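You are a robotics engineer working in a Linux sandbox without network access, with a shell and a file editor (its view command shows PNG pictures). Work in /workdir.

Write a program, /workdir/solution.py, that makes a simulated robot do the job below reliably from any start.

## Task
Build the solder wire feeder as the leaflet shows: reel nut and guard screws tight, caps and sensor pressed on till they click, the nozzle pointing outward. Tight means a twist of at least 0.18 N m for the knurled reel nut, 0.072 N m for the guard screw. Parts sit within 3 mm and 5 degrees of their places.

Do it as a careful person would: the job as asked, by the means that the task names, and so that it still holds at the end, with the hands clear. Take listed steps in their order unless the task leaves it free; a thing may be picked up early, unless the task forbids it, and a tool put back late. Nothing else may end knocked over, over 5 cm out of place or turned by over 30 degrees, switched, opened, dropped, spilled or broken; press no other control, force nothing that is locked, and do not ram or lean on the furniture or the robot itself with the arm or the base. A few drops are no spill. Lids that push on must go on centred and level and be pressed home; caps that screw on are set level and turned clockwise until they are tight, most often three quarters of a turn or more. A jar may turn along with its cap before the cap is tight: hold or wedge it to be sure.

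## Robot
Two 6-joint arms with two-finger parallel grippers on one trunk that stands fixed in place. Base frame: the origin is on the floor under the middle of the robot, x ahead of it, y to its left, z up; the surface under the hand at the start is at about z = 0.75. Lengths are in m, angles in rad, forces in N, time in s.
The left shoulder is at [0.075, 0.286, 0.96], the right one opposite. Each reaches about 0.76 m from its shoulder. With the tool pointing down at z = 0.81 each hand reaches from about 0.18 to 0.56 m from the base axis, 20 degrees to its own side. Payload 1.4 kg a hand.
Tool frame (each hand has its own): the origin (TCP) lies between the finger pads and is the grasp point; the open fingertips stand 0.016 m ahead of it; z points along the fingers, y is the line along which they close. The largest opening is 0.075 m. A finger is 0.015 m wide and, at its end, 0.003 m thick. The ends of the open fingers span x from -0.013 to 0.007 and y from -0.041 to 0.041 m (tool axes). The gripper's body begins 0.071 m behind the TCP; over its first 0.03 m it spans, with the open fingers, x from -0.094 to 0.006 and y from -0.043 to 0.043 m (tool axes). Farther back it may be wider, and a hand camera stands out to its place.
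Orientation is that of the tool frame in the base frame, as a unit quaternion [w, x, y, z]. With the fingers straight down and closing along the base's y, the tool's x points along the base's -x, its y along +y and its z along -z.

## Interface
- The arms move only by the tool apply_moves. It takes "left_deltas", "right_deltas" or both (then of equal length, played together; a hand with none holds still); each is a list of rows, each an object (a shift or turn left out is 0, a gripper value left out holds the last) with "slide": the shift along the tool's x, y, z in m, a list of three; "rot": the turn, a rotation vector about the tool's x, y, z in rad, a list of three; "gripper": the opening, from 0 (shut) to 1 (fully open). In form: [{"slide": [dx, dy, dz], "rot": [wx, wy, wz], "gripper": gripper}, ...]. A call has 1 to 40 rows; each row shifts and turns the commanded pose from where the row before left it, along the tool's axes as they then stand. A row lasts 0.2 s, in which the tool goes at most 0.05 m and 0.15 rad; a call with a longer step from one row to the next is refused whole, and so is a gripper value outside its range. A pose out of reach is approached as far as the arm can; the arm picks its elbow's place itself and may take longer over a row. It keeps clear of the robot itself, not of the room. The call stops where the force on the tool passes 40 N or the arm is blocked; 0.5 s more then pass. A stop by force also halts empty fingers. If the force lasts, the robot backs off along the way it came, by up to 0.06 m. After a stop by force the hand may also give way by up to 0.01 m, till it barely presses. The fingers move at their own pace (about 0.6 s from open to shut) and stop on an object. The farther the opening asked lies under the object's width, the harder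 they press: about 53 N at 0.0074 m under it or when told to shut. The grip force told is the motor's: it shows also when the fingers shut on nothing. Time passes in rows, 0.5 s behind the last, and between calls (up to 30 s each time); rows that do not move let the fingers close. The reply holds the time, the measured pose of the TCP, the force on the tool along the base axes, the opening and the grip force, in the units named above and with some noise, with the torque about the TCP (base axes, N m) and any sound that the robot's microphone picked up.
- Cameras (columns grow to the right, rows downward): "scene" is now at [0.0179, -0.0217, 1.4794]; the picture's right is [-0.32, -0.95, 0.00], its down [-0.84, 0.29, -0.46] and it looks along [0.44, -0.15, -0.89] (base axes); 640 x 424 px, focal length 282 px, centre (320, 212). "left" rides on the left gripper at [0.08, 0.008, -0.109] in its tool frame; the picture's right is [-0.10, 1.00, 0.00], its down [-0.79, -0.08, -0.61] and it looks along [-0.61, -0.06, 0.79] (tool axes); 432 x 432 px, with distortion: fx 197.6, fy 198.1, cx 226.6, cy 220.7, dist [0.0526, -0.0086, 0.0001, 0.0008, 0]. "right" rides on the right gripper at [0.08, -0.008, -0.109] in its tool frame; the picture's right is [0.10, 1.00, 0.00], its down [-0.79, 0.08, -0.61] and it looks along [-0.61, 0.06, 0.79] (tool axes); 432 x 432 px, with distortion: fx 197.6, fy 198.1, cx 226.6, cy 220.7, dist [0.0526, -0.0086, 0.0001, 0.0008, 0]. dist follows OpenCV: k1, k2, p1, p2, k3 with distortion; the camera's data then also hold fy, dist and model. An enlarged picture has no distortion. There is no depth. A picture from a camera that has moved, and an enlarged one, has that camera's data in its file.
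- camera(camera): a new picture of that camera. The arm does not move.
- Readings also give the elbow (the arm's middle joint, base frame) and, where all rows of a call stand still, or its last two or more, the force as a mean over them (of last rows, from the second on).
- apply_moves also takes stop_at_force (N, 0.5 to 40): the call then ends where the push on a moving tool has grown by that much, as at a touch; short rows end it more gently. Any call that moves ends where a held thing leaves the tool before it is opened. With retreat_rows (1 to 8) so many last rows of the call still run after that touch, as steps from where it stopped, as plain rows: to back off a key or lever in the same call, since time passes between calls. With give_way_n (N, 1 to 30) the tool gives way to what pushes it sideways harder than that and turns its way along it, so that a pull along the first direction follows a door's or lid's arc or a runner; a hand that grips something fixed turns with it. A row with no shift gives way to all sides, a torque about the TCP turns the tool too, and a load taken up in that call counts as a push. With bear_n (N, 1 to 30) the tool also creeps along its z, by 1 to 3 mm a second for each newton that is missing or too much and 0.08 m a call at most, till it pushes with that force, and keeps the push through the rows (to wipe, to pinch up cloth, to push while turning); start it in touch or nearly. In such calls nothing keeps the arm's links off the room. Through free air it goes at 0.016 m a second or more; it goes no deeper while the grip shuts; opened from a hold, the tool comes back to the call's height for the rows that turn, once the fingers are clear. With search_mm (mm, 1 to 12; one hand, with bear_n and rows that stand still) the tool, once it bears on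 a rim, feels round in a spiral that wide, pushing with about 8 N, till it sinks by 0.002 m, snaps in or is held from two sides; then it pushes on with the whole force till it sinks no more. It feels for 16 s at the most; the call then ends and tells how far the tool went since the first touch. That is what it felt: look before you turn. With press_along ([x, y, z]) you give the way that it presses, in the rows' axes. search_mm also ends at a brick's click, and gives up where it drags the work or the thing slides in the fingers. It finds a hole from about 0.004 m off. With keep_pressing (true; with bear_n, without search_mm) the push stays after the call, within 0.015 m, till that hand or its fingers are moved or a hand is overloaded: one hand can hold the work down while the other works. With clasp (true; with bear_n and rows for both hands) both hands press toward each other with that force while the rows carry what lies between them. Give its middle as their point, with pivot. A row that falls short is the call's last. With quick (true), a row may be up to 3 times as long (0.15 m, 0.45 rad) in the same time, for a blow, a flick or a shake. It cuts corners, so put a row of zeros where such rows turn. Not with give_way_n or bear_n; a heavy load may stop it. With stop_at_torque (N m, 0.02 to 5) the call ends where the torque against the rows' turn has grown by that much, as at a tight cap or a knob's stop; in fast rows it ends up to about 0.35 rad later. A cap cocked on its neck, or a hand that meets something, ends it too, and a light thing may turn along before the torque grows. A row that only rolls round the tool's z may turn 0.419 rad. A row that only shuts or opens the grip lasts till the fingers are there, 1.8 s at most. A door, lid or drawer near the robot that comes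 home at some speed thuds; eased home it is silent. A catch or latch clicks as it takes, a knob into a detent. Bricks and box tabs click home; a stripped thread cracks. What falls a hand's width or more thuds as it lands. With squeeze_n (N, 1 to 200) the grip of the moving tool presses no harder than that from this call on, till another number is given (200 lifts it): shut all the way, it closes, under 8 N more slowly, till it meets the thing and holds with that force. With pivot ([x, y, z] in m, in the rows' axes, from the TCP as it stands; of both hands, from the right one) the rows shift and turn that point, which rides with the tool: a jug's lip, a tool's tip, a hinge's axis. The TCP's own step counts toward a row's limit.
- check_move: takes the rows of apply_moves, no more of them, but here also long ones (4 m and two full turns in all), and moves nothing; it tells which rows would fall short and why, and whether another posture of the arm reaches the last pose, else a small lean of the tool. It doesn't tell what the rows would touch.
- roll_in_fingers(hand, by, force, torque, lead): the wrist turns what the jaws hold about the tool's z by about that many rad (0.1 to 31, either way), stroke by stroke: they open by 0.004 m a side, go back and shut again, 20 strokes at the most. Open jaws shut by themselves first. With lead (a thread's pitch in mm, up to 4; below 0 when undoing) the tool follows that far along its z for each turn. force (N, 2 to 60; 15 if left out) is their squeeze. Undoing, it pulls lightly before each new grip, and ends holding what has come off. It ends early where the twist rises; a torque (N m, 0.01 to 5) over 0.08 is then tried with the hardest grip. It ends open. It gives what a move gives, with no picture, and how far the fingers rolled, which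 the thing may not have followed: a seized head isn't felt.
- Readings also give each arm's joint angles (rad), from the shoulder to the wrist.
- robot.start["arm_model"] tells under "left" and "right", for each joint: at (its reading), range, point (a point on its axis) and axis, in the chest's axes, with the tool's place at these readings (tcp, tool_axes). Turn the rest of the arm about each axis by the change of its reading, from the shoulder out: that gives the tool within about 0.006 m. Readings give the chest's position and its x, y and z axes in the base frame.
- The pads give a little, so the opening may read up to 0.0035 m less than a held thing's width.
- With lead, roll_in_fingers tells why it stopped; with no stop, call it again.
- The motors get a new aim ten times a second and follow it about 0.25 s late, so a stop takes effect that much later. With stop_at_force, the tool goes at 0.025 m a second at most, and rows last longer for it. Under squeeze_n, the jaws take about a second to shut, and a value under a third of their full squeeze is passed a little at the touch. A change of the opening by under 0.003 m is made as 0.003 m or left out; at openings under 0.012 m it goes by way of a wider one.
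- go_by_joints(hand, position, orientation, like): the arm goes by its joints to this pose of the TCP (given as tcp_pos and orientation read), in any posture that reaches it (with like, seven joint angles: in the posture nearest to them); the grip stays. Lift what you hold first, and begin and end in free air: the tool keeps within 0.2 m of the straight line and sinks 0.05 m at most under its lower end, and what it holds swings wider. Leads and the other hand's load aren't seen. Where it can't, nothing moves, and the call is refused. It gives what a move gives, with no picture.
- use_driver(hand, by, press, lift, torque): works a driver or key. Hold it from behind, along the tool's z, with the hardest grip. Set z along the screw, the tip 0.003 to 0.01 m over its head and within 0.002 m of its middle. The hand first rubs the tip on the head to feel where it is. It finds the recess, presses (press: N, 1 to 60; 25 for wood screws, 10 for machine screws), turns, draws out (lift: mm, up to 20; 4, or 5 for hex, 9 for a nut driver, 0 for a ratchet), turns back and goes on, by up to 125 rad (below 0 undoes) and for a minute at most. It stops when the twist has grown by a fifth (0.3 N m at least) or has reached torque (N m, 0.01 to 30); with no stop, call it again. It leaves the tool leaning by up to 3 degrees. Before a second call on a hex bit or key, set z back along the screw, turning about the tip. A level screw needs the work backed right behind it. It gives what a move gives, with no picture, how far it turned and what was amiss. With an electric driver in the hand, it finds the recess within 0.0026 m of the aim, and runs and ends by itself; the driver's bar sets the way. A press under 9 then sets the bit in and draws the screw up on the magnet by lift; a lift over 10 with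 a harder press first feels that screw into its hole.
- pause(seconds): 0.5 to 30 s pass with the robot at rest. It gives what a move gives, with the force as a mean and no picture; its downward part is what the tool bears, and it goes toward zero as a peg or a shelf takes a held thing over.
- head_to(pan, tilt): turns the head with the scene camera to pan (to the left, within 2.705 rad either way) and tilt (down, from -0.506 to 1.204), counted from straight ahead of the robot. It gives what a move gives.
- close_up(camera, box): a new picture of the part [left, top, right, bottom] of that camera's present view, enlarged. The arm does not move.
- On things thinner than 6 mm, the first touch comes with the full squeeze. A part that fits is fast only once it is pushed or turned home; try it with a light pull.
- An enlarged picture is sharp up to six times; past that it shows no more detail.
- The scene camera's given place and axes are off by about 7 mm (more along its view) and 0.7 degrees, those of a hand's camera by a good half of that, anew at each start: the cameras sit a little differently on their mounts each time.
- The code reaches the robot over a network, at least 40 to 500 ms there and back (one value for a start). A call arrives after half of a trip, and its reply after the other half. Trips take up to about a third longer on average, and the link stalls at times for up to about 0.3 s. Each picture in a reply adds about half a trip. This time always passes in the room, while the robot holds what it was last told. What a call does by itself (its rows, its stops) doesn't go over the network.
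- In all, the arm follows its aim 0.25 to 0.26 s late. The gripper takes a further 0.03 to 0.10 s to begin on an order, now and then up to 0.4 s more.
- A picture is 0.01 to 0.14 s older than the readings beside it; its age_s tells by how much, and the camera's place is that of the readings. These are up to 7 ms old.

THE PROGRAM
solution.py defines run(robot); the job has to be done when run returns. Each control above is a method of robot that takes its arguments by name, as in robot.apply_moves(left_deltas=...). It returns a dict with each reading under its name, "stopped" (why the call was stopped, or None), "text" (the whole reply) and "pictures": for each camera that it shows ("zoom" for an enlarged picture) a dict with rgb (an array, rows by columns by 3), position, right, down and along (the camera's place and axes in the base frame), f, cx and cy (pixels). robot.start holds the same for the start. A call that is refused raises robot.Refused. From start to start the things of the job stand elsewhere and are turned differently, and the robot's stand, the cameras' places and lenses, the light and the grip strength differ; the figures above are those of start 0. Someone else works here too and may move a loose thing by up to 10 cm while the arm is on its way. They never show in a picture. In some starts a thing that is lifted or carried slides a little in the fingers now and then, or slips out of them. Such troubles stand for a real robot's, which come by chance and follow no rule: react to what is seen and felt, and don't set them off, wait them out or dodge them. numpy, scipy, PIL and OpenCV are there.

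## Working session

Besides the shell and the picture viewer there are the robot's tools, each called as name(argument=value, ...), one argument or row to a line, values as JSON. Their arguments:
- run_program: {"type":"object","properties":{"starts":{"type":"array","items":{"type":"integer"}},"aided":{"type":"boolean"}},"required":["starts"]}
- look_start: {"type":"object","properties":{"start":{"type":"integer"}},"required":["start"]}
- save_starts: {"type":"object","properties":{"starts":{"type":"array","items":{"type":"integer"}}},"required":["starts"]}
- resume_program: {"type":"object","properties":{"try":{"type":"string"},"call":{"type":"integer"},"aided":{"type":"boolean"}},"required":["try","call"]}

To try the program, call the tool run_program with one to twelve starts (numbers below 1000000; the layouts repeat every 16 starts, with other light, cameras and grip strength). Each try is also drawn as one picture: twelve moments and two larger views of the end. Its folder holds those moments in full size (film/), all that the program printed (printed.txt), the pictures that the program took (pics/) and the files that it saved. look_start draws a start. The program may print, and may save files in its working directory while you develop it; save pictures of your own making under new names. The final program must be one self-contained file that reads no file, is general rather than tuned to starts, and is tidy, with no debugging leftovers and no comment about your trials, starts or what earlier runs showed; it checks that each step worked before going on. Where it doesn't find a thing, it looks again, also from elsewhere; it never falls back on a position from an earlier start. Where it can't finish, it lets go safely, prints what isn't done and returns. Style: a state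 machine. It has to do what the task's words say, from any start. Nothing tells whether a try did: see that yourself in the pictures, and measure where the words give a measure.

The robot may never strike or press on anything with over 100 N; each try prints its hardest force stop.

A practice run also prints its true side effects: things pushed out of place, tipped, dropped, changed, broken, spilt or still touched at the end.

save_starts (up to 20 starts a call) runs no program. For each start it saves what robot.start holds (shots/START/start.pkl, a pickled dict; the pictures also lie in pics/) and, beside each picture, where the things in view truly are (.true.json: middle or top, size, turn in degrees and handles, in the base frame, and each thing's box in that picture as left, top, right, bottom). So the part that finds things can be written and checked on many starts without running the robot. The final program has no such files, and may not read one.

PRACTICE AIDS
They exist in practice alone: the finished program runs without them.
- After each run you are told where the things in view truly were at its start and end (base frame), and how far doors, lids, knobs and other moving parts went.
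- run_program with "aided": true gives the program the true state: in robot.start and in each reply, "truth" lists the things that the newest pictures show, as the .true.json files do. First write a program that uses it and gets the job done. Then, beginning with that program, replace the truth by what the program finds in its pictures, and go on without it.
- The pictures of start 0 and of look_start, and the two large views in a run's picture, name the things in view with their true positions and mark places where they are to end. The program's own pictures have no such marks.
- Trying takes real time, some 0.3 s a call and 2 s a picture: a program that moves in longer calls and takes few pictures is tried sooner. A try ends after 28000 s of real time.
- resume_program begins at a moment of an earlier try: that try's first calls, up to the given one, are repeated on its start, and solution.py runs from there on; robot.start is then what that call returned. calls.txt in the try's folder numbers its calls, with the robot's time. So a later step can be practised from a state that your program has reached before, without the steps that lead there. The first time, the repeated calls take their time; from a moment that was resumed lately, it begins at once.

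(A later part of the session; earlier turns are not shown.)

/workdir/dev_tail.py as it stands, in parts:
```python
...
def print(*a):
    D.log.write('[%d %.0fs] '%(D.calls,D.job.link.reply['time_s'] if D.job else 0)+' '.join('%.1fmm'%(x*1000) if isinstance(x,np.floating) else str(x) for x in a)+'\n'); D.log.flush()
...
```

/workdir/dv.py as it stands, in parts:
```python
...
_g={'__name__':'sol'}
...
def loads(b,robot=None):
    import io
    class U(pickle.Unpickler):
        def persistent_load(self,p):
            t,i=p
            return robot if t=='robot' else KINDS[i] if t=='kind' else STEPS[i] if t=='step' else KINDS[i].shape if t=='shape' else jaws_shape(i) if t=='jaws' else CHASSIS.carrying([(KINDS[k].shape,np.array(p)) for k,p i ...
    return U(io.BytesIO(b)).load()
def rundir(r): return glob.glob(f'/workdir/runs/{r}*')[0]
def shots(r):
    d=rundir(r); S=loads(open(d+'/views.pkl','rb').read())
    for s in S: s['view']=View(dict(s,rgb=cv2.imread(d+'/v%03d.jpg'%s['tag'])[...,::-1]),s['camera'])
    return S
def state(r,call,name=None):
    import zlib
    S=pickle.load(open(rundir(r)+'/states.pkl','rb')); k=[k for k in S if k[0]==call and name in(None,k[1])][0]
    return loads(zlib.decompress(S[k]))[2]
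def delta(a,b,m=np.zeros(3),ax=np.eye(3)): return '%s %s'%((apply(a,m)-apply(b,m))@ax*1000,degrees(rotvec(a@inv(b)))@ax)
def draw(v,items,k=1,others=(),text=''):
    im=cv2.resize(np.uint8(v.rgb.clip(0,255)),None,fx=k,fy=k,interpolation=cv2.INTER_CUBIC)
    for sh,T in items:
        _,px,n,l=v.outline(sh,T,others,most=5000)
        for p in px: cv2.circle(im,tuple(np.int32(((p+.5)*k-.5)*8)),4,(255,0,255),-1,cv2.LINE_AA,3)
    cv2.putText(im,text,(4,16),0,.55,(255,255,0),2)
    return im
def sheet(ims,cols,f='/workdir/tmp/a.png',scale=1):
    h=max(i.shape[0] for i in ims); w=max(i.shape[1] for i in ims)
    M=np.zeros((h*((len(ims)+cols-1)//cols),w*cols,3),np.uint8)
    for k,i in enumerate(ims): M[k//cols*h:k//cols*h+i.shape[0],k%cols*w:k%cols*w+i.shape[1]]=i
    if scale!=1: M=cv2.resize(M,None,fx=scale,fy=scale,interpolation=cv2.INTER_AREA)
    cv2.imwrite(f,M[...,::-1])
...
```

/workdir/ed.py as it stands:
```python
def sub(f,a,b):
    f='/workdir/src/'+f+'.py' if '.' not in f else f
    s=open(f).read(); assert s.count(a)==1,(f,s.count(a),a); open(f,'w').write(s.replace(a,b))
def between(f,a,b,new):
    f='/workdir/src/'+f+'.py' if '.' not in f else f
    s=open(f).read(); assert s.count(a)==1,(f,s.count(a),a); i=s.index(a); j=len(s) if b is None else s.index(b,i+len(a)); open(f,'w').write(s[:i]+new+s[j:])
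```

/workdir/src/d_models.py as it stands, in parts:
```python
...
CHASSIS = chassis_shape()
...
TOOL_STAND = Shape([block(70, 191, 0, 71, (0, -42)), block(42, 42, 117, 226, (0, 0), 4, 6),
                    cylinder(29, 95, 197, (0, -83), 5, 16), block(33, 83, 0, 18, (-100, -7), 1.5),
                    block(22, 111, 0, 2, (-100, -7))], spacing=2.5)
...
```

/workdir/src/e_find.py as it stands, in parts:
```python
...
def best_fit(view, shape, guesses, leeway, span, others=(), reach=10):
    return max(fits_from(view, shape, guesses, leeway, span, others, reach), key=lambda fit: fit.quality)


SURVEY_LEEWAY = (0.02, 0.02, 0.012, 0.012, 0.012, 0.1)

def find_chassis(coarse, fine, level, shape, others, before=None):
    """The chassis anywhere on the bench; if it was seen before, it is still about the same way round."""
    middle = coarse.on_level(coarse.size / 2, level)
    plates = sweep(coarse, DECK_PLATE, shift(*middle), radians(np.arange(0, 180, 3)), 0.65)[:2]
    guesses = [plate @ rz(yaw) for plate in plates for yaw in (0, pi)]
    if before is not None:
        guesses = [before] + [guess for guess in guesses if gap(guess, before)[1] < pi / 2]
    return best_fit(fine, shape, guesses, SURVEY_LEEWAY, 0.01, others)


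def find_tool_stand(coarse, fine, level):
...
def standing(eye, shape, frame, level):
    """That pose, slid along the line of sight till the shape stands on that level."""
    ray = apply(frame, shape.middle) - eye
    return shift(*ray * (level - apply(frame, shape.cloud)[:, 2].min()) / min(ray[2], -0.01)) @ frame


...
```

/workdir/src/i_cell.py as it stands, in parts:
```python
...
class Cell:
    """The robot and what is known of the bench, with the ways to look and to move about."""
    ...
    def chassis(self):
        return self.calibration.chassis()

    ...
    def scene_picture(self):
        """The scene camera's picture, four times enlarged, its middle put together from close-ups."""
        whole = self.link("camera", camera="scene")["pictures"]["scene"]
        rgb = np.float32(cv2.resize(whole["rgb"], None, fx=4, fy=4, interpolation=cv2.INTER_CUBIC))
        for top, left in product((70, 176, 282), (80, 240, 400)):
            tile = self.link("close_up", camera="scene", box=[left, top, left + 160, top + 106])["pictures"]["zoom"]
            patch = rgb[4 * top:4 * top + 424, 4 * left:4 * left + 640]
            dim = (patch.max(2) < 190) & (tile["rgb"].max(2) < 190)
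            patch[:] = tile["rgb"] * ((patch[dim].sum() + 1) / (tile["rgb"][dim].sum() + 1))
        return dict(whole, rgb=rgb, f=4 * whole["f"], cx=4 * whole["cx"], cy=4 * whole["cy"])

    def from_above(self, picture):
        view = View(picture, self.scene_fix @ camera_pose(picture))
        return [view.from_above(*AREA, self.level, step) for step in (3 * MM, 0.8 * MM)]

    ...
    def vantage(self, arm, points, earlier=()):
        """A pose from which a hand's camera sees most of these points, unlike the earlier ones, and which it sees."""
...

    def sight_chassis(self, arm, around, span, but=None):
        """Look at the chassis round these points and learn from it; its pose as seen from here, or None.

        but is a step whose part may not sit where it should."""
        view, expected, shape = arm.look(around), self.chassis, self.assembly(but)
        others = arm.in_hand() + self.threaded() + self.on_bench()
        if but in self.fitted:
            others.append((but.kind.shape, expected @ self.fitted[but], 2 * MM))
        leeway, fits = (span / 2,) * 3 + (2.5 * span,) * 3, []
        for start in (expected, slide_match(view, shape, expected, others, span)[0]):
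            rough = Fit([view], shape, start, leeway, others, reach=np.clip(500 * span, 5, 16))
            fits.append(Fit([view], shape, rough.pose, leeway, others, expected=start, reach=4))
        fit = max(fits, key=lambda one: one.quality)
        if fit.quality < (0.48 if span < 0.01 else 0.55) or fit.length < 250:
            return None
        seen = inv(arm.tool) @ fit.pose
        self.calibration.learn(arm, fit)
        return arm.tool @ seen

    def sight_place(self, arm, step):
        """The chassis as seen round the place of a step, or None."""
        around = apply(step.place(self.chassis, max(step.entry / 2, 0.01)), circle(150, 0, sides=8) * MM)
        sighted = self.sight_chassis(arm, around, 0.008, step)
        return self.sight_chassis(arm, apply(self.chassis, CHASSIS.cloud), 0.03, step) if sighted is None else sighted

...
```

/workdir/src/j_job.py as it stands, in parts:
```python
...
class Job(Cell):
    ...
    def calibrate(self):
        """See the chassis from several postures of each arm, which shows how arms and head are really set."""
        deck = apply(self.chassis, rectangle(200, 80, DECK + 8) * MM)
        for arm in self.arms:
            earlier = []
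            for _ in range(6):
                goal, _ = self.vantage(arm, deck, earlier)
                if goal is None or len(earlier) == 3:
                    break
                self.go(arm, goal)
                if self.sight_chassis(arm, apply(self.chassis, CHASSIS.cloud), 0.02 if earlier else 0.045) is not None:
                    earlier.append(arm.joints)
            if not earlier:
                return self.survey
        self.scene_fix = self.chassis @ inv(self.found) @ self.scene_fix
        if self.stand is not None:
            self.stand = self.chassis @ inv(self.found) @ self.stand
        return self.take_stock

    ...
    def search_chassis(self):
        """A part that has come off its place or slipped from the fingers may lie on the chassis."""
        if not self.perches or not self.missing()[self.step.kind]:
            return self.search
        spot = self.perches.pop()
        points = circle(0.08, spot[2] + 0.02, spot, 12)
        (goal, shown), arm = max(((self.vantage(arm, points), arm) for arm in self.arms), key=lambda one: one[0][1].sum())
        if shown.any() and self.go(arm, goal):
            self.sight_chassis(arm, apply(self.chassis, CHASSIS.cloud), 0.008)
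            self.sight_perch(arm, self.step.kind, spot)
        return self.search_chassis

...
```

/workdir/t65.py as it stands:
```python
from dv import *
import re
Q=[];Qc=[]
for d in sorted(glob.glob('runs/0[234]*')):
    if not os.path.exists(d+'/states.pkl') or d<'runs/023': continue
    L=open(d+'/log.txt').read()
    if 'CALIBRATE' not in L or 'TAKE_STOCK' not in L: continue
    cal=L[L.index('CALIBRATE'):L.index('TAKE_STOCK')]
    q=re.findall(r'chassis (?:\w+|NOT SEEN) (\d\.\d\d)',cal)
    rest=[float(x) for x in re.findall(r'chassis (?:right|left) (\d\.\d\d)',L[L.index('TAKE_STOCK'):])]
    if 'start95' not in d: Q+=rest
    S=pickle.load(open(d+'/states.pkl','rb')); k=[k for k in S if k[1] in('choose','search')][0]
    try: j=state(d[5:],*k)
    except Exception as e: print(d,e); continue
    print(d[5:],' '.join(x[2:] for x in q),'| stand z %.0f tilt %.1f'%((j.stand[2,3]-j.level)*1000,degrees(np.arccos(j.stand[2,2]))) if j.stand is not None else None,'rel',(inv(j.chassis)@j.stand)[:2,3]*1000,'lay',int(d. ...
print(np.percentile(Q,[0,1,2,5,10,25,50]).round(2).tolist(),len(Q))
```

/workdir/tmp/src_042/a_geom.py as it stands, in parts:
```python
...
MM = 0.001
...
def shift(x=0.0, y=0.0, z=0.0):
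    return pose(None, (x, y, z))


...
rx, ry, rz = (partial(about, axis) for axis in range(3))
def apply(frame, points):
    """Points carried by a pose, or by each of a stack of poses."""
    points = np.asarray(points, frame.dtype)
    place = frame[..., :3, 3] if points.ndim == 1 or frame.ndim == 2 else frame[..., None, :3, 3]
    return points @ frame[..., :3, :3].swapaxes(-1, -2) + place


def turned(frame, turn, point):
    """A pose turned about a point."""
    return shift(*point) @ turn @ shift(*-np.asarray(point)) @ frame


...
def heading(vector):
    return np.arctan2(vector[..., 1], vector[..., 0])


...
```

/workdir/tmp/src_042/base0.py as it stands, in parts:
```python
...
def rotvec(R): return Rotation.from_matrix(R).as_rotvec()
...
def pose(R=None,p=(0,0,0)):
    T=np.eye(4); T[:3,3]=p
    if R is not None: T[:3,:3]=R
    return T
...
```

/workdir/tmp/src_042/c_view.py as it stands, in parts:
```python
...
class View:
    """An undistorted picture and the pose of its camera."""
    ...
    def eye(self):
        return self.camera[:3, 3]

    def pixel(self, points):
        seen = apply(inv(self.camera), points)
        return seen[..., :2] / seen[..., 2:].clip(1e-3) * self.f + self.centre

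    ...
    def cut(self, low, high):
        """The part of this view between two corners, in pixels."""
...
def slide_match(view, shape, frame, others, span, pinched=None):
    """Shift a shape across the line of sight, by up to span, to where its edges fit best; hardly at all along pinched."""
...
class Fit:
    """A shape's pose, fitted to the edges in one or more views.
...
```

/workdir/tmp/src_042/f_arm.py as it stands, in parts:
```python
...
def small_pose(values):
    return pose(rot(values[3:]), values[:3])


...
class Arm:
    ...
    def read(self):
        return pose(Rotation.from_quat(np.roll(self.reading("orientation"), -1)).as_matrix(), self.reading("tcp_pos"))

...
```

View /workdir/tmp/a.png

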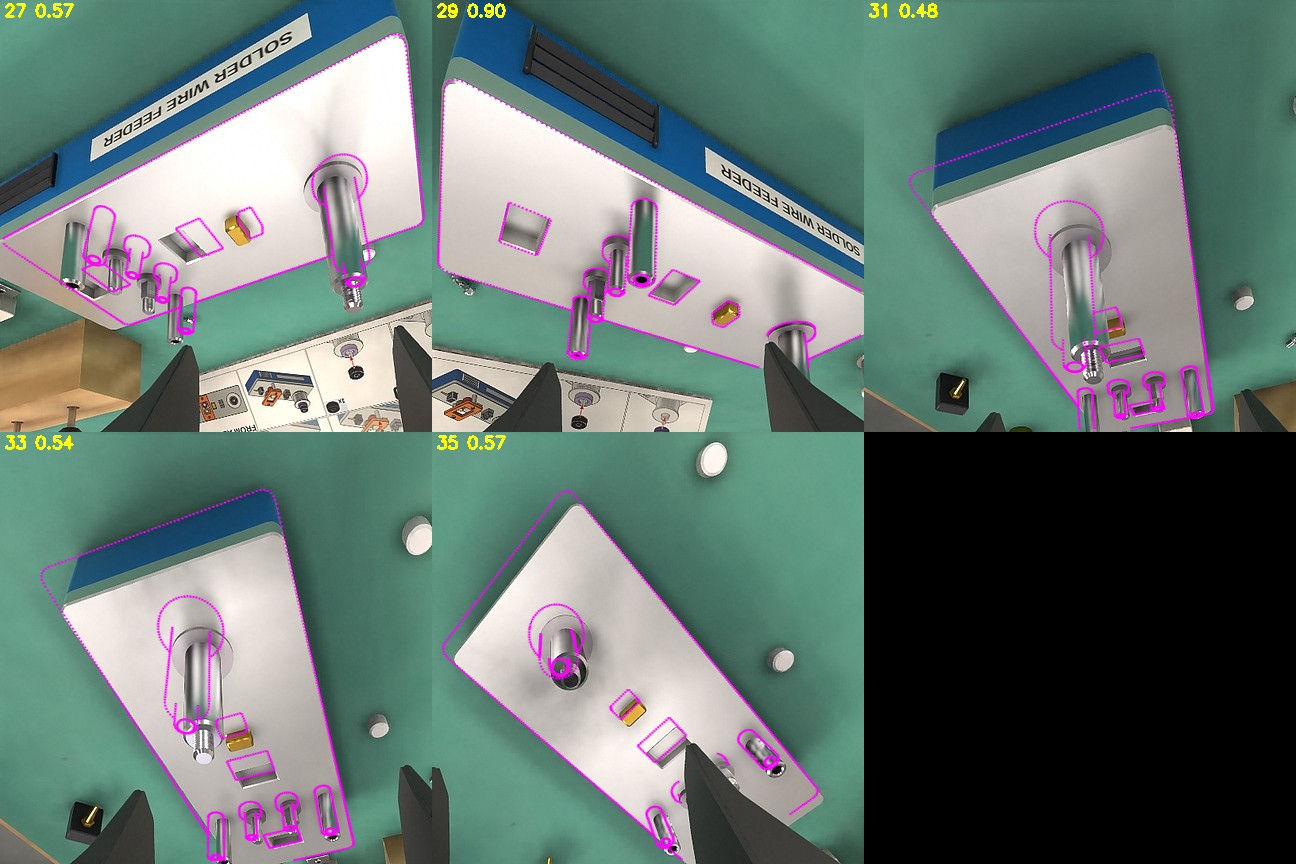

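```bash
cd /workdir && export OMP_NUM_THREADS=1 && cat > t67.py <<'E'
from dv import *
import time
def fit_chassis(view, shape, expected, others, span, rounds=3, n=20,top=4):
    leeway, middle = (span / 2,) * 3 + (2.5 * span,) * 3, apply(expected, shape.middle)
    def refined(start):
        rough = Fit([view], shape, start, leeway, others, reach=np.clip(500 * span, 5, 16))
        return Fit([view], shape, rough.pose, leeway, others, expected=start, reach=4)
    fits = [refined(expected), refined(slide_match(view, shape, expected, others, span)[0])]
    hist=[max(f.quality for f in fits)]
    for seed in range(rounds):
        if max(fit.quality for fit in fits) > 0.8: break
        shaken = np.random.default_rng(seed).normal(0, 0.6*np.array(leeway), (n, 6))
        matches = [slide_match(view, shape, turned(expected, small_pose(one), middle), others, span) for one in shaken]
        fits += [refined(start) for start, _ in sorted(matches, key=lambda one: -one[1])[:top]]
        hist.append(max(f.quality for f in fits))
    return max(fits, key=lambda one: one.quality),hist
if __name__=='__main__':
  ims=[]
  for r in ('042_start95','023_start60','036_start71'):
    for s in shots(r):
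        if s['tag']<45 and s['name'] in('chassis','nochassis') and s['q']<0.8:
          for span in(0.02,0.045):
            t=time.time(); F,h=fit_chassis(s['view'],s['shape'],s['start'],s['others'],span)
            print(r,s['tag'],span,'%.2f'%s['q'],np.round(h,2).tolist(),delta(F.pose,s['start'],CHASSIS.middle),'%.1fs'%(time.time()-t))
          ims.append(draw(s['view'],[(s['shape'],F.pose)],1,s['others'],'%d %.2f'%(s['tag'],F.quality)))
  sheet(ims,4,scale=.75)
E
python t67.py; grep -n "def turned" -A5 src/a_geom.py
```

```text
042_start95 27 0.02 0.57 [0.54, 0.91] [-11.1  -0.9  14.5] [-0.3  6.7 -0.6] 5.3s
042_start95 27 0.045 0.57 [0.53, 0.91] [-11.1  -0.9  14.5] [-0.3  6.7 -0.6] 5.1s
042_start95 31 0.02 0.48 [0.74, 0.74, 0.95] [ -0.2 -12.1  -3.3] [ 1.1  2.4 -0.5] 7.8s
042_start95 31 0.045 0.48 [0.71, 0.95] [ -0.2 -12.1  -3.3] [ 1.1  2.4 -0.5] 4.6s
042_start95 33 0.02 0.54 [0.56, 0.75, 0.75, 0.93] [ -0.2 -13.5  -3.5] [ 2.6  0.2 -0.2] 11.0s
042_start95 33 0.045 0.54 [0.55, 0.93] [ -0.2 -13.5  -3.5] [ 2.6  0.2 -0.2] 4.5s
042_start95 35 0.02 0.57 [0.95] [ 0.1 -7.7 -3.2] [ 2.4 -0.1  0.2] 0.9s
042_start95 35 0.045 0.57 [0.95] [ 0.1 -7.7 -3.2] [ 2.4 -0.1  0.2] 1.2s
023_start60 27 0.02 0.54 [0.55, 0.88] [-0.7 -0.9  2.6] [1.8 1.1 1.9] 4.2s
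023_start60 27 0.045 0.54 [0.55, 0.88] [-0.7 -0.9  2.6] [1.8 1.1 1.9] 4.2s
023_start60 29 0.02 0.51 [0.51, 0.84] [ 1.4 -5.4 -0.9] [2.  0.2 3. ] 4.0s
023_start60 29 0.045 0.51 [0.51, 0.84] [ 1.4 -5.4 -0.9] [2.  0.1 3.1] 3.4s
036_start71 18 0.02 0.54 [0.55, 0.82] [ 4.6  1.6 -4. ] [-0.6 -1.4 -1.8] 4.1s
036_start71 18 0.045 0.54 [0.55, 0.55, 0.82] [ 4.6  1.6 -4. ] [-0.6 -1.4 -1.8] 7.4s
58:def turned(frame, turn, point):
59-    """A pose turned about a point."""
60-    return shift(*point) @ turn @ shift(*-np.asarray(point)) @ frame
61-
62-
63-def unit(vector):
```

```bash
cd /workdir && export OMP_NUM_THREADS=1 && ls runs/042_start102/pics | head -40 && cat > t68.py <<'E'
from dv import *
import time
def picture(run):
    d=rundir(run)+'/pics/'; F=sorted(glob.glob(d+'*.json'),key=lambda f:int(os.path.basename(f).split('_')[0]))
    F=[f for f in F if 'true' not in f]
    def load(f):
        p=json.load(open(f)); p['rgb']=cv2.imread(f[:-5]+'.png')[...,::-1].copy(); return p
    k=[i for i,f in enumerate(F) if f.endswith('scene.json') and all(g.endswith('zoom.json') for g in F[i+1:i+10])][0]
    it=iter(F[k:k+10])
    class C:
        def link(self,c,**a): return {'pictures':{'scene' if c=='camera' else 'zoom':load(next(it))}}
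    return Cell.scene_picture(C())
def first(run):
    S=pickle.load(open(rundir(run)+'/states.pkl','rb')); k=[k for k in S if k[1] in('choose','search')][0]
    return state(run,*k)
if __name__=='__main__':
    r='042_start102'; j=first(r); P=picture(r)
    coarse,fine=j.from_above(P)
    ims=[]
    def show(T,t):
        c=fine.pixel(apply(T,TOOL_STAND.middle)); v=fine.cut(c-280,c+280); ims.append(draw(v,[(TOOL_STAND,T)],1,(),t))
    show(j.stand,'old')
    F=find_tool_stand(coarse,fine,j.level); print(F.quality,delta(F.pose,j.stand),F.pose[2,3]-j.level,(inv(j.chassis)@F.pose)[:2,3]*1000); show(F.pose,'again')
    _g['SURVEY_LEEWAY']=(0.02,0.02,0.001,0.003,0.003,0.1)
    F=find_tool_stand(coarse,fine,j.level); print(F.quality,delta(F.pose,j.stand),F.pose[2,3]-j.level,(inv(j.chassis)@F.pose)[:2,3]*1000); show(F.pose,'tight')
    sheet(ims,3,scale=.85)
E
python t68.py; python t65.py 2>/dev/null | grep -E "lay (6|15) "
```

```text
000_left.json
000_left.png
000_right.json
000_right.png
000_scene.json
000_scene.png
003_zoom.json
003_zoom.png
004_zoom.json
004_zoom.png
005_zoom.json
005_zoom.png
007_zoom.json
007_zoom.png
008_scene.json
008_scene.png
009_zoom.json
009_zoom.png
010_zoom.json
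010_zoom.png
011_zoom.json
011_zoom.png
012_zoom.json
012_zoom.png
013_zoom.json
013_zoom.png
014_zoom.json
014_zoom.png
015_zoom.json
015_zoom.png
016_zoom.json
016_zoom.png
017_zoom.json
017_zoom.png
020_zoom.json
020_zoom.png
023_zoom.json
023_zoom.png
025_zoom.json
025_zoom.png
0.8544219920115337 [-0.  0.  0.] [0. 0. 0.] -0.0214911277519918 [-210.2   55.1]
036_start70 84 88 94 90 92 94 | stand z -2 tilt 0.3 rel [-191.1   65.5] lay 6 fix [0.3 0.5 0.3] NS 0
041_start79 94 91 89 94 94 87 | stand z -4 tilt 0.7 rel [237. 112.] lay 15 fix [ 0.5 -0.2  0.9] NS 0
041_start86 90 90 84 84 82 85 | stand z -0 tilt 0.5 rel [-190.   66.] lay 6 fix [ 0.2 -0.1 -0.5] NS 0
042_start102 91 91 84 88 87 74 | stand z -22 tilt 1.0 rel [-210.2   55.1] lay 6 fix [-1.8 -0.3  0.5] NS 0
042_start95 91 98 89 57 90 48 54 57 | stand z -3 tilt 0.5 rel [237.4 112.1] lay 15 fix [0.3 0.4 1.1] NS 70Traceback (most recent call last):
  File "/workdir/t68.py", line 24, in <module>
    _g['SURVEY_LEEWAY']=(0.02,0.02,0.001,0.003,0.003,0.1)
    ^^
NameError: name '_g' is not defined
```

View /workdir/tmp/a.png

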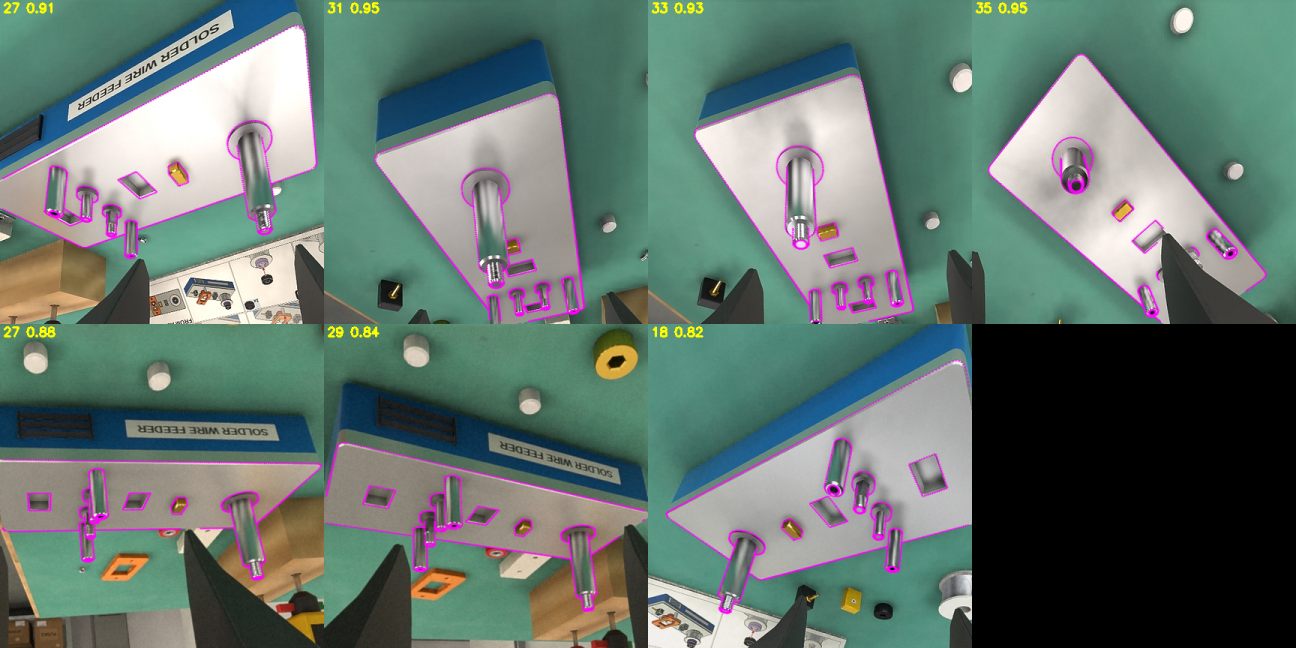

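```bash
cd /workdir && export OMP_NUM_THREADS=1 && cat > t69.py <<'E'
from dv import *
import dv
from t68 import picture, first
r=sys.argv[1]; j=first(r); P=picture(r)
fix=j.scene_fix.copy(); j.scene_fix=np.eye(4); lev=j.level; j.calibration.state[24]=0.75
coarse,fine=j.from_above(P)
ims=[]
def show(sh,T,t):
    c=fine.pixel(apply(T,sh.middle)); v=fine.cut(c-230,c+230); ims.append(draw(v,[(sh,T)],1.4 and 1,(),t))
S=find_tool_stand(coarse,fine,0.75); print('stand',S.quality,S.pose[:3,3]*1000,degrees(rotvec(S.pose@rz(-heading(S.pose[:,0]))))); show(TOOL_STAND,S.pose,'stand')
F=find_chassis(coarse,fine,0.75,CHASSIS,[(TOOL_STAND,S.pose,MM)]); print('chassis',F.quality,F.pose[:3,3]*1000,degrees(rotvec(F.pose@rz(-heading(F.pose[:,0]))))); show(CHASSIS,F.pose,'ch')
print(np.sqrt(np.diag(F.doubt))*1000)
G=standing(fine.eye,CHASSIS,F.pose,S.pose[2,3]-apply(F.pose,CHASSIS.cloud)[:,2].min()*0+(apply(F.pose,CHASSIS.cloud)[:,2].min()-F.pose[2,3]))
F2=best_fit(fine,CHASSIS,[G],SURVEY_LEEWAY,0.01); print('chassis2',F2.quality,F2.pose[:3,3]*1000,degrees(rotvec(F2.pose@rz(-heading(F2.pose[:,0]))))); show(CHASSIS,F2.pose,'ch2')
print('final',j.chassis[:3,3]*1000,lev)
sheet(ims,3)
E
python t69.py 042_start102
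```

```text
stand 0.8540992777579934 [ 609.3 -414.7  733.3] [ 0.8  0.5 -0. ]
chassis 0.6813847095280856 [ 534.5 -211.5  761.5] [ 1.8  0.3 -0. ]
[0.8 0.3 1.1 1.9 3.7 1.4]
chassis2 0.9014341550673205 [ 555.5 -220.3  737. ] [0.6 0.5 0. ]
final [ 565.3 -223.5  750. ] 0.7509997496069599
```

View /workdir/tmp/a.png

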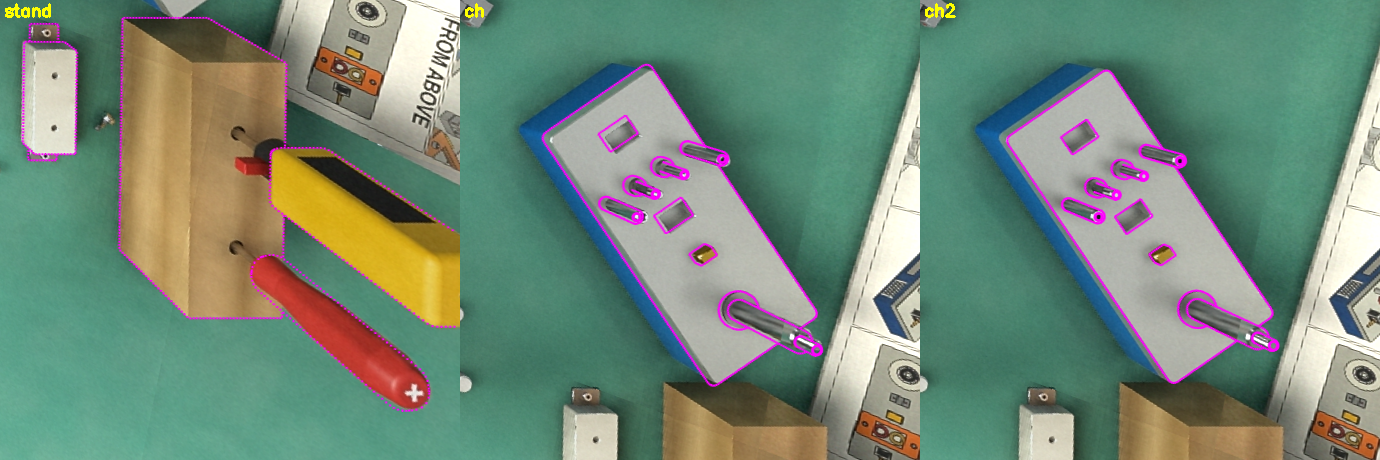

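```bash
cd /workdir && export OMP_NUM_THREADS=1 && cat > p70.py <<'E'
from ed import *
sub('e_find','''    return best_fit(fine, shape, guesses, SURVEY_LEEWAY, 0.01, others)

''','''    frame = best_fit(fine, shape, guesses, SURVEY_LEEWAY, 0.01, others).pose
    ray, flat = frame[:3, 3] - fine.eye, shift(*frame[:3, 3]) @ rz(heading(frame[:, 0]))
    deeper = [shift(*ray * (level + height - frame[2, 3]) / ray[2]) @ flat for height in np.arange(-21, 22, 7) * MM]
    return best_fit(fine, shape, [frame] + deeper, SURVEY_LEEWAY, 0.005, others)


def fit_chassis(view, shape, expected, span, others):
    """The chassis near that pose. Its long edges fit some wrong poses too, so a poor fit is tried from shaken ones."""
    leeway, middle = np.repeat((span / 2, 2.5 * span), 3), apply(expected, shape.middle)

    def refined(start):
        rough = Fit([view], shape, start, leeway, others, reach=np.clip(500 * span, 5, 16))
        return Fit([view], shape, rough.pose, leeway, others, expected=start, reach=4)

    fits = [refined(expected), refined(slide_match(view, shape, expected, others, span)[0])]
    for shakes in np.random.default_rng(0).normal(0, 0.6 * leeway, (3 if span > 0.01 else 1, 20, 6)):
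        if max(fit.quality for fit in fits) < 0.8:
            matches = [slide_match(view, shape, turned(expected, small_pose(shake), middle), others, span) for shake in shakes]
            fits += [refined(start) for start, _ in sorted(matches, key=lambda one: -one[1])[:4]]
    return max(fits, key=lambda fit: fit.quality)

''')
between('i_cell','''        leeway, fits = (span / 2,)''','''        seen = inv(arm.tool) @ fit.pose''','''        fit = fit_chassis(view, shape, expected, span, others)
        if fit.quality < proof or fit.length < 250:
            return None
''')
sub('i_cell','def sight_chassis(self, arm, around, span, but=None):','def sight_chassis(self, arm, around, span, proof, but=None):')
sub('i_cell','''        but is a step whose part may not sit where it should."""''','''        The fit needs a quality of proof; but is a step whose part may not sit where it should."""''')
sub('i_cell','self.sight_chassis(arm, around, 0.008, step)','self.sight_chassis(arm, around, 0.008, 0.6, step)')
sub('i_cell','self.sight_chassis(arm, apply(self.chassis, CHASSIS.cloud), 0.03, step)','self.sight_chassis(arm, apply(self.chassis, CHASSIS.cloud), 0.03, 0.6, step)')
sub('j_job','self.sight_chassis(arm, apply(self.chassis, CHASSIS.cloud), 0.008)','self.sight_chassis(arm, apply(self.chassis, CHASSIS.cloud), 0.008, 0.6)')
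sub('j_job','''            for _ in range(6):
                goal, _ = self.vantage(arm, deck, earlier)''','''            for proof in (0.78, 0.78, 0.78, 0.78, 0.72, 0.66):
                goal, _ = self.vantage(arm, deck, earlier)''')
sub('j_job','0.02 if earlier else 0.045) is not None','0.02 if earlier else 0.045, proof) is not None')
E
PYTHONPATH=. python p70.py && cat > t70.py <<'E'
from dv import *
from t68 import picture, first
import time
for d in sorted(glob.glob('runs/0[34]*')):
    r=d[5:]
    if r<'033' or not os.path.exists(d+'/states.pkl') or 'CALIBRATE' not in open(d+'/log.txt').read(): continue
    try: j=first(r); P=picture(r)
    except Exception as e: print(r,e); continue
    j.scene_fix=np.eye(4); j.calibration.state[24]=0.75
    coarse,fine=j.from_above(P)
    S=find_tool_stand(coarse,fine,0.75); t=time.time()
    F=find_chassis(coarse,fine,0.75,CHASSIS,[(TOOL_STAND,S.pose,MM)])
    print(r,'lay',int(r.split('start')[1])%16,'%.2f %.2f'%(S.quality,F.quality),'z %.0f'%(F.pose[2,3]*1000),'rel',(inv(F.pose)@S.pose)[:3,3]*1000,'was',(inv(j.chassis)@j.stand)[:3,3]*1000,'%.0fs'%(time.time()-t),flush=True)
E
timeout 400 python t70.py
```

```text
033_start64 lay 0 0.84 0.95 z 753 rel [ -87.7 -260.2   -1.6] was [ -87.7 -260.5   -2.4] 9s
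033_start67 lay 3 0.81 0.90 z 749 rel [  72.2 -175.2   -1.7] was [  72.1 -175.1   -1.5] 9s
033_start68 lay 4 0.82 0.93 z 755 rel [209.7 121.3  -3.8] was [209.6 121.2  -4. ] 10s
033_start69 lay 5 0.84 0.92 z 754 rel [  26.5 -142.8    0.4] was [  26.9 -143.     1.3] 10s
036_start70 lay 6 0.84 0.92 z 751 rel [-190.8   65.5   -1.4] was [-191.1   65.5   -1.3] 10s
036_start71 lay 7 0.85 0.96 z 738 rel [-296.9   95.3   -1.1] was [-296.8   95.4   -1.4] 9s
036_start72 lay 8 0.86 0.88 z 752 rel [ 187.3 -113.4   -1.4] was [ 187.2 -113.5   -1.5] 10s
036_start80 lay 0 0.85 0.96 z 765 rel [ -87.6 -259.7   -0.9] was [ -87.6 -259.8   -2. ] 9s
038_start73 lay 9 0.83 0.91 z 750 rel [  72.  -137.4   -1.2] was [  72.1 -137.5   -2.4] 10s
038_start75 lay 11 0.83 0.95 z 755 rel [ 202.  -106.2   -2.5] was [ 201.8 -105.9   -0.9] 9s
038_start77 lay 13 0.84 0.94 z 747 rel [188.8 148.   -2.6] was [188.8 148.2  -1.8] 11s
038_start78 lay 14 0.81 0.92 z 764 rel [-99.5 181.6  -1.2] was [-99.9 181.8  -2.5] 9s
041_start79 lay 15 0.85 0.94 z 737 rel [237.1 112.   -3.6] was [237.  112.   -4.6] 10s
041_start81 lay 1 0.80 0.95 z 746 rel [-208.1 -235.6   -2.4] was [-208.3 -235.8   -4.1] 9s
041_start83 lay 3 0.85 0.94 z 748 rel [  70.8 -174.6    0.7] was [  71.4 -174.9   -0.8] 10s
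041_start86 lay 6 0.84 0.95 z 747 rel [-189.4   66.2    0. ] was [-190.    66.    -0.4] 9s
042_start102 lay 6 0.85 0.90 z 737 rel [-190.5   65.8   -1.2] was [-210.2   55.1  -20.5] 10s
042_start95 lay 15 0.86 0.95 z 745 rel [237.4 112.1  -2.8] was [237.4 112.1 -13. ] 9s
042_start97 lay 1 0.79 0.96 z 755 rel [-207.9 -235.4   -3. ] was [-207.8 -235.5   -3.9] 8s
042_start99 lay 3 0.86 0.91 z 743 rel [  72.3 -175.2   -0.5] was [  72.3 -175.2   -0.7] 7s
```

```bash
cd /workdir && export OMP_NUM_THREADS=1 && cat > t71.py <<'E'
from dv import *
import time
ims=[]
for d in sorted(glob.glob('runs/0[34]*')):
    r=d[5:]
    if r<'033' or not os.path.exists(d+'/views.pkl') or 'start95' in r: continue
    try: S=loads(open(d+'/views.pkl','rb').read())
    except Exception as e: print(r,e); continue
    for s in S:
        if s['name'] in('chassis','nochassis') and s['q']<0.72 and s['tag']>40:
            v=View(dict(s,rgb=cv2.imread(d+'/v%03d.jpg'%s['tag'])[...,::-1]),s['camera'])
            t=time.time(); F=fit_chassis(v,s['shape'],s['start'],0.008,s['others'])
            print(r,s['tag'],s['name'],'%.2f > %.2f'%(s['q'],F.quality),'%d'%F.length,delta(F.pose,s['pose'],apply(inv(F.pose),s['tool'][:3,3])),'%.0fs'%(time.time()-t),flush=True)
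            ims.append((F.quality,draw(v,[(s['shape'],F.pose)],1,s['others'],'%s %d %.2f'%(r[9:],s['tag'],F.quality))))
ims.sort(key=lambda x:x[0]); sheet([i for _,i in ims[:8]],4,scale=.8)
E
timeout 400 python t71.py
```

```text
038_start75 634 chassis 0.72 > 0.71 2357 [-0.   0.  -0.1] [ 0. -0.  0.] 26s
038_start77 572 chassis 0.69 > 0.67 2354 [ 0.3  0.1 -0.2] [-0.   0.3  0.3] 24s
038_start78 843 chassis 0.52 > 0.52 2726 [ 0.2  0.5 -0.1] [-0.3  0.1  0.1] 15s
038_start78 922 chassis 0.51 > 0.52 2765 [ 0.   0.  -0.1] [-0.  0.  0.] 16s
038_start78 1040 chassis 0.71 > 0.74 2327 [-0.3 -1.1  1. ] [-0.3  0.2 -0.6] 29s
041_start79 186 chassis 0.71 > 0.94 1264 [0.  2.9 0.2] [-0.   0.1  0. ] 6s
041_start81 72 chassis 0.70 > 0.83 2435 [-1.6 -1.1  1. ] [-0.2  0.1 -0.2] 5s
041_start86 162 chassis 0.71 > 0.71 1177 [-0.1 -0.2 -0. ] [ 0.1 -0.   0. ] 6s
```

View /workdir/tmp/a.png

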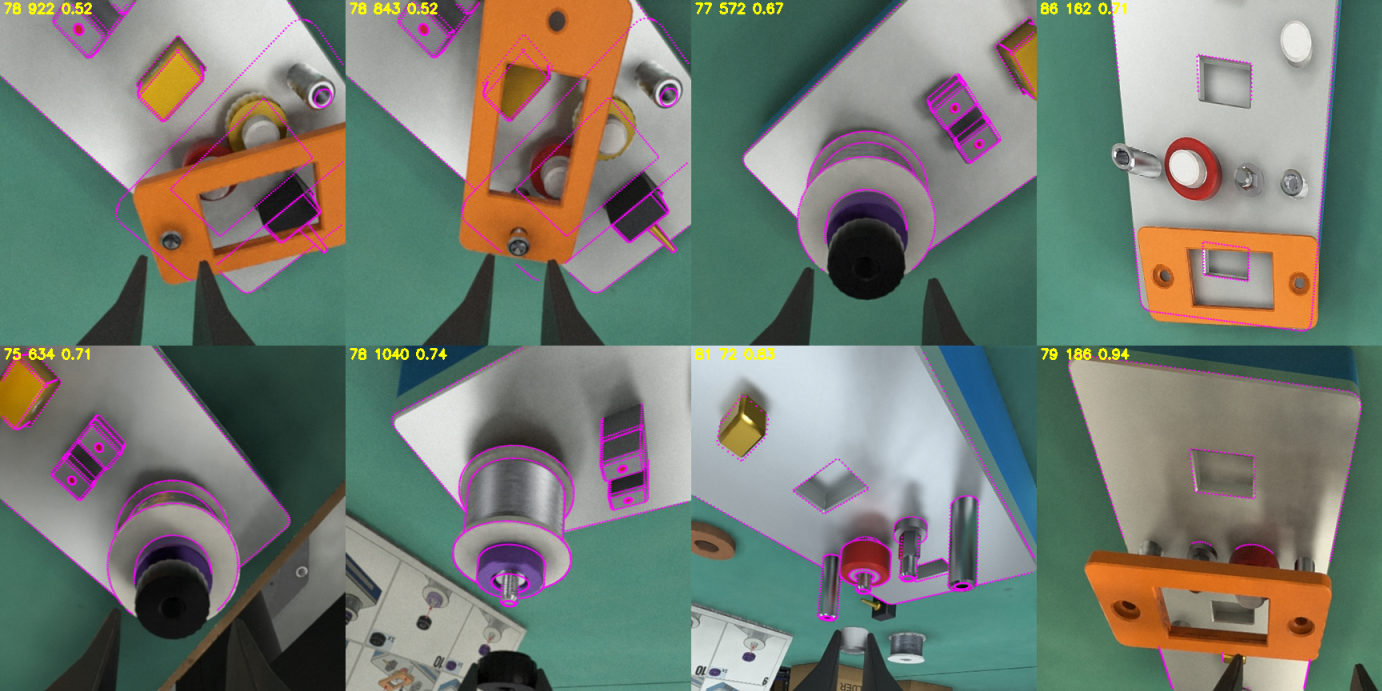

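```bash
cd /workdir && for d in runs/03[3-9]* runs/04*; do echo -n "$(basename $d): "; grep -h -- '->' $d/log.txt 2>/dev/null | grep -iE "stopp|blocked|force on|passed" | sed -E 's/.*-> //; s/[0-9.]+/N/g' | cut -c1-70 | sort | uniq -c | tr '\n' ';'; echo; done; grep -h -- '->' runs/042_start102/log.txt | grep -i stop | head -3; python lg.py 042_start102 | tail -32 | cut -c1-260
```

```text
033_start64: 
033_start67: 
033_start68: 
033_start69: 
034_start64: 
035_start64: 
035_start67: 
036_start70: 
036_start71: 
036_start72:       1 stopped in row N (left hand): the held thing left the tool;
036_start80: 
037_start80: 
038_start73: 
038_start75: 
038_start77: 
038_start78: 
039_start80: 
040_start80: 
041_start79: 
041_start81: 
041_start83: 
041_start86:       1 stopped in row N (right hand): the held thing left the tool;
042_start102:      23 stopped in row N (right hand): the force on the tool passed its limit ;      2 stopped in row N (right hand): the held thing left the tool;
042_start95:       1 stopped in row N (right hand): the force on the tool passed its limit ;
042_start97: 
042_start99: 
[291 629s]    apply_moves {} -> stopped in row 3 (right hand): the force on the tool passed its limit at 44 N (the readings are from after the stop)
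[297 639s]    apply_moves {} -> stopped in row 3 (right hand): the force on the tool passed its limit at 44 N (the readings are from after the stop)
[303 655s]    apply_moves {} -> stopped in row 2 (right hand): the force on the tool passed its limit at 46 N (the readings are from after the stop)
239 503s guard screw 1.1 r-30>49 lying0.43@246 P[-0.2 0 -1.3] REPLAN@255 I d1.4 P[-0.2 0 0] REPLAN@270 I d4.0
288 620s guard screw 6.9 r-30>-30 stage [378.6 -262.3] {stopped in row 3 (right hand): the force on the tool passed its limit @291} MISS@291
294 634s guard screw 8.4 r-30>-30 stage [378.6 -262.3] {stopped in row 3 (right hand): the force on the tool passed its limit @297} MISS@297
300 644s guard screw 9.6 r44>44 stage [378.6 -332.3] {stopped in row 2 (right hand): the force on the tool passed its limit @303} MISS@303
306 659s guard screw 9.9 r-30>-30 stage [378.6 -262.3] {stopped in row 3 (right hand): the force on the tool passed its limit @309} MISS@309
312 675s guard screw 10.6 r44>44 stage [436 -65] {stopped in row 24 (right hand): the force on the tool passed its limit@313} MISS@313
316 686s guard screw 11.1 r44>44 stage [378.6 -332.3] {stopped in row 22 (right hand): the force on the tool passed its limit@317} MISS@317
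320 696s guard screw 11.4 r-30>-30 stage [378.6 -262.3] {stopped in row 3 (right hand): the force on the tool passed its limit @323} MISS@323
326 711s guard screw 12.1 r44>44 stage [436 -65] {stopped in row 24 (right hand): the force on the tool passed its limit@327} MISS@327
330 722s guard screw 12.6 r44>44 stage [378.6 -332.3] {stopped in row 3 (right hand): the force on the tool passed its limit @333} MISS@333
336 735s guard screw 12.9 r-30>-30 stage [378.6 -262.3] {stopped in row 31 (right hand): the force on the tool passed its limit@337} MISS@337
340 748s guard screw 13.6 r44>44 stage [436 -65] {stopped in row 24 (right hand): the force on the tool passed its limit@341} MISS@341
344 759s guard screw 14.1 r44>44 stage [378.6 -332.3] {stopped in row 3 (right hand): the force on the tool passed its limit @347} MISS@347
350 772s guard screw 14.4 r-30>-30 stage [378.6 -262.3] {stopped in row 3 (right hand): the force on the tool passed its limit @353} MISS@353
356 788s guard screw 15.1 r44>44 stage [436 -65] {stopped in row 24 (right hand): the force on the tool passed its limit@357} MISS@357
360 799s guard screw 15.6 r44>44 stage [378.6 -332.3] {stopped in row 22 (right hand): the force on the tool passed its limit@361} MISS@361
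364 809s guard screw 15.9 r-30>-30 stage [378.6 -262.3] {stopped in row 4 (right hand): the force on the tool passed its limit @367} MISS@367
370 825s guard screw 16.6 r44>44 stage [436 -65] {stopped in row 24 (right hand): the force on the tool passed its limit@371} MISS@371
374 835s guard screw 17.1 r44>44 stage [378.6 -332.3] {stopped in row 3 (right hand): the force on the tool passed its limit @377} MISS@377
380 849s guard screw 17.4 r-30>-30 stage [378.6 -262.3] {stopped in row 3 (right hand): the force on the tool passed its limit @383} MISS@383
386 864s guard screw 18.1 r44>44 stage [436 -65] {stopped in row 24 (right hand): the force on the tool passed its limit@387} MISS@387
390 875s guard screw 18.6 r44>44 stage [378.6 -332.3] {stopped in row 22 (right hand): the force on the tool passed its limit@391} MISS@391
394 886s guard screw 18.9 r-30>-30 stage [378.6 -262.3] {stopped in row 4 (right hand): the force on the tool passed its limit @397} MISS@397
400 901s guard screw 19.6 r44>44 stage [436 -65] {stopped in row 24 (right hand): the force on the tool passed its limit@401} MISS@401
404 912s guard screw 20.1 r44>44 stage [378.6 -332.3] TROUBLE the guard screw can't be picked up GIVE_UP@404
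404 912s FASTEN right 140 35 (16 strokes 2224) {stopped in row 23 (right hand): the held thing left the tool@497} (1 strokes 2258) {stopped in row 8 (right hand): the held thing left the tool@502} (2 strokes 2306) seat0.42/-5.9
517 1264s FASTEN right 140 35 (2 strokes 31)
536 1311s brake disc 1.9 r40>40 I
558 1360s reel 1.3 r35>35 I
580 1410s collar 1.9 r35>35 I
607 1469s reel nut 2.2 r35>35 I pull13.1
630 1532s FASTEN right 120 44 (19 strokes 2085) The feeder is built.
```

```bash
cd /workdir && python lg.py 042_start102 484 536 | cut -c1-200; python lg.py 042_start97 | tail -12 | cut -c1-220
```

```text
485 turned 139 of 2088 False w8.0 [0.6 0.6 -0.4] [-6.6 -3.6 1.9] [6 2 6]
491 turned 135 of 2224 True w7.6 [0.2 1.3 0.4] [5.1 2.9 2.1] [-5 6 -1]
497 apply_moves {'stop_at_torque': 0.12} -> stopped in row 23 (right hand): the held thing left the tool
497 turned 34 of 2258 False w0.0 [-0.4 -0.5 2.2] [-1.2 -1.6 2.4] [2 -2 1]
502 apply_moves {'stop_at_torque': 0.072} -> stopped in row 8 (right hand): the held thing left the tool
502 turned 45 of 2303 False w0.0 [-1.3 -1.3 1.6] [-1 -0.2 1.4] [1 -2 1]
508 turned 2 of 2306 True w7.6 [0.7 0.7 -0.3] [-5.4 0.6 -2.8] [3 2 -5]
516 chassis right 0.84 3041 [0.2 1.7 0.1] [0.2 0 0]
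517 seated 0.42 [0.1 -0.1 -5.9] [0.1 -0.3 0]
517 FASTEN 
517 turning right 140 35
519 chassis right 0.87 2978 [0 1.6 -0.6] [0.3 0.1 0]
521 floor -0.1mm [-3.2 -1.4 5]
526 turned 1 of 1 True w7.8 [0.8 0.5 -0.2] [-6.2 0.1 -2.4] [-2 -1 -6]
532 turned 30 of 31 True w7.6 [1.2 0.9 0.3] [-3.9 -0.4 -0.5] [2 1 -7]
534 CHECK 
535 chassis right 0.87 2759 [0.7 -1 -0.9] [0.3 0.1 -0.1]
536 seated 0.82 [0.1 0 0] [0.5 0.8 -0.1]
536 PICK brake disc [558.4 73.2 750.4] cost 1.9 right tilt 40>40 mount

234 471s nozzle 0.2 r0>0 I
252 505s guard 0.2 r0>0 I
272 543s guard screw 1.2 r-30>49 P[1.2 0.4 -3.5] I d2.9
305 604s guard screw 2.3 r-10>69 lying0.35@314 P[1.1 0 0.2] REPLAN@324 I d3.7
340 677s FASTEN right 200 10 (17 strokes 2223)
436 994s FASTEN right 200 0 (12 strokes 2206)
504 1232s brake disc 2.0 r44>44 I
527 1279s reel 4.2 l44>44 stage [490 50] held0.57@539
544 1316s reel 1.0 r28>28 I
566 1361s collar 0.4 r0>0 lying0.16@568 I
592 1413s reel nut 0.1 r0>0 I pull18.6
617 1471s FASTEN right 200 0 (12 strokes 2186) The feeder is built.
```

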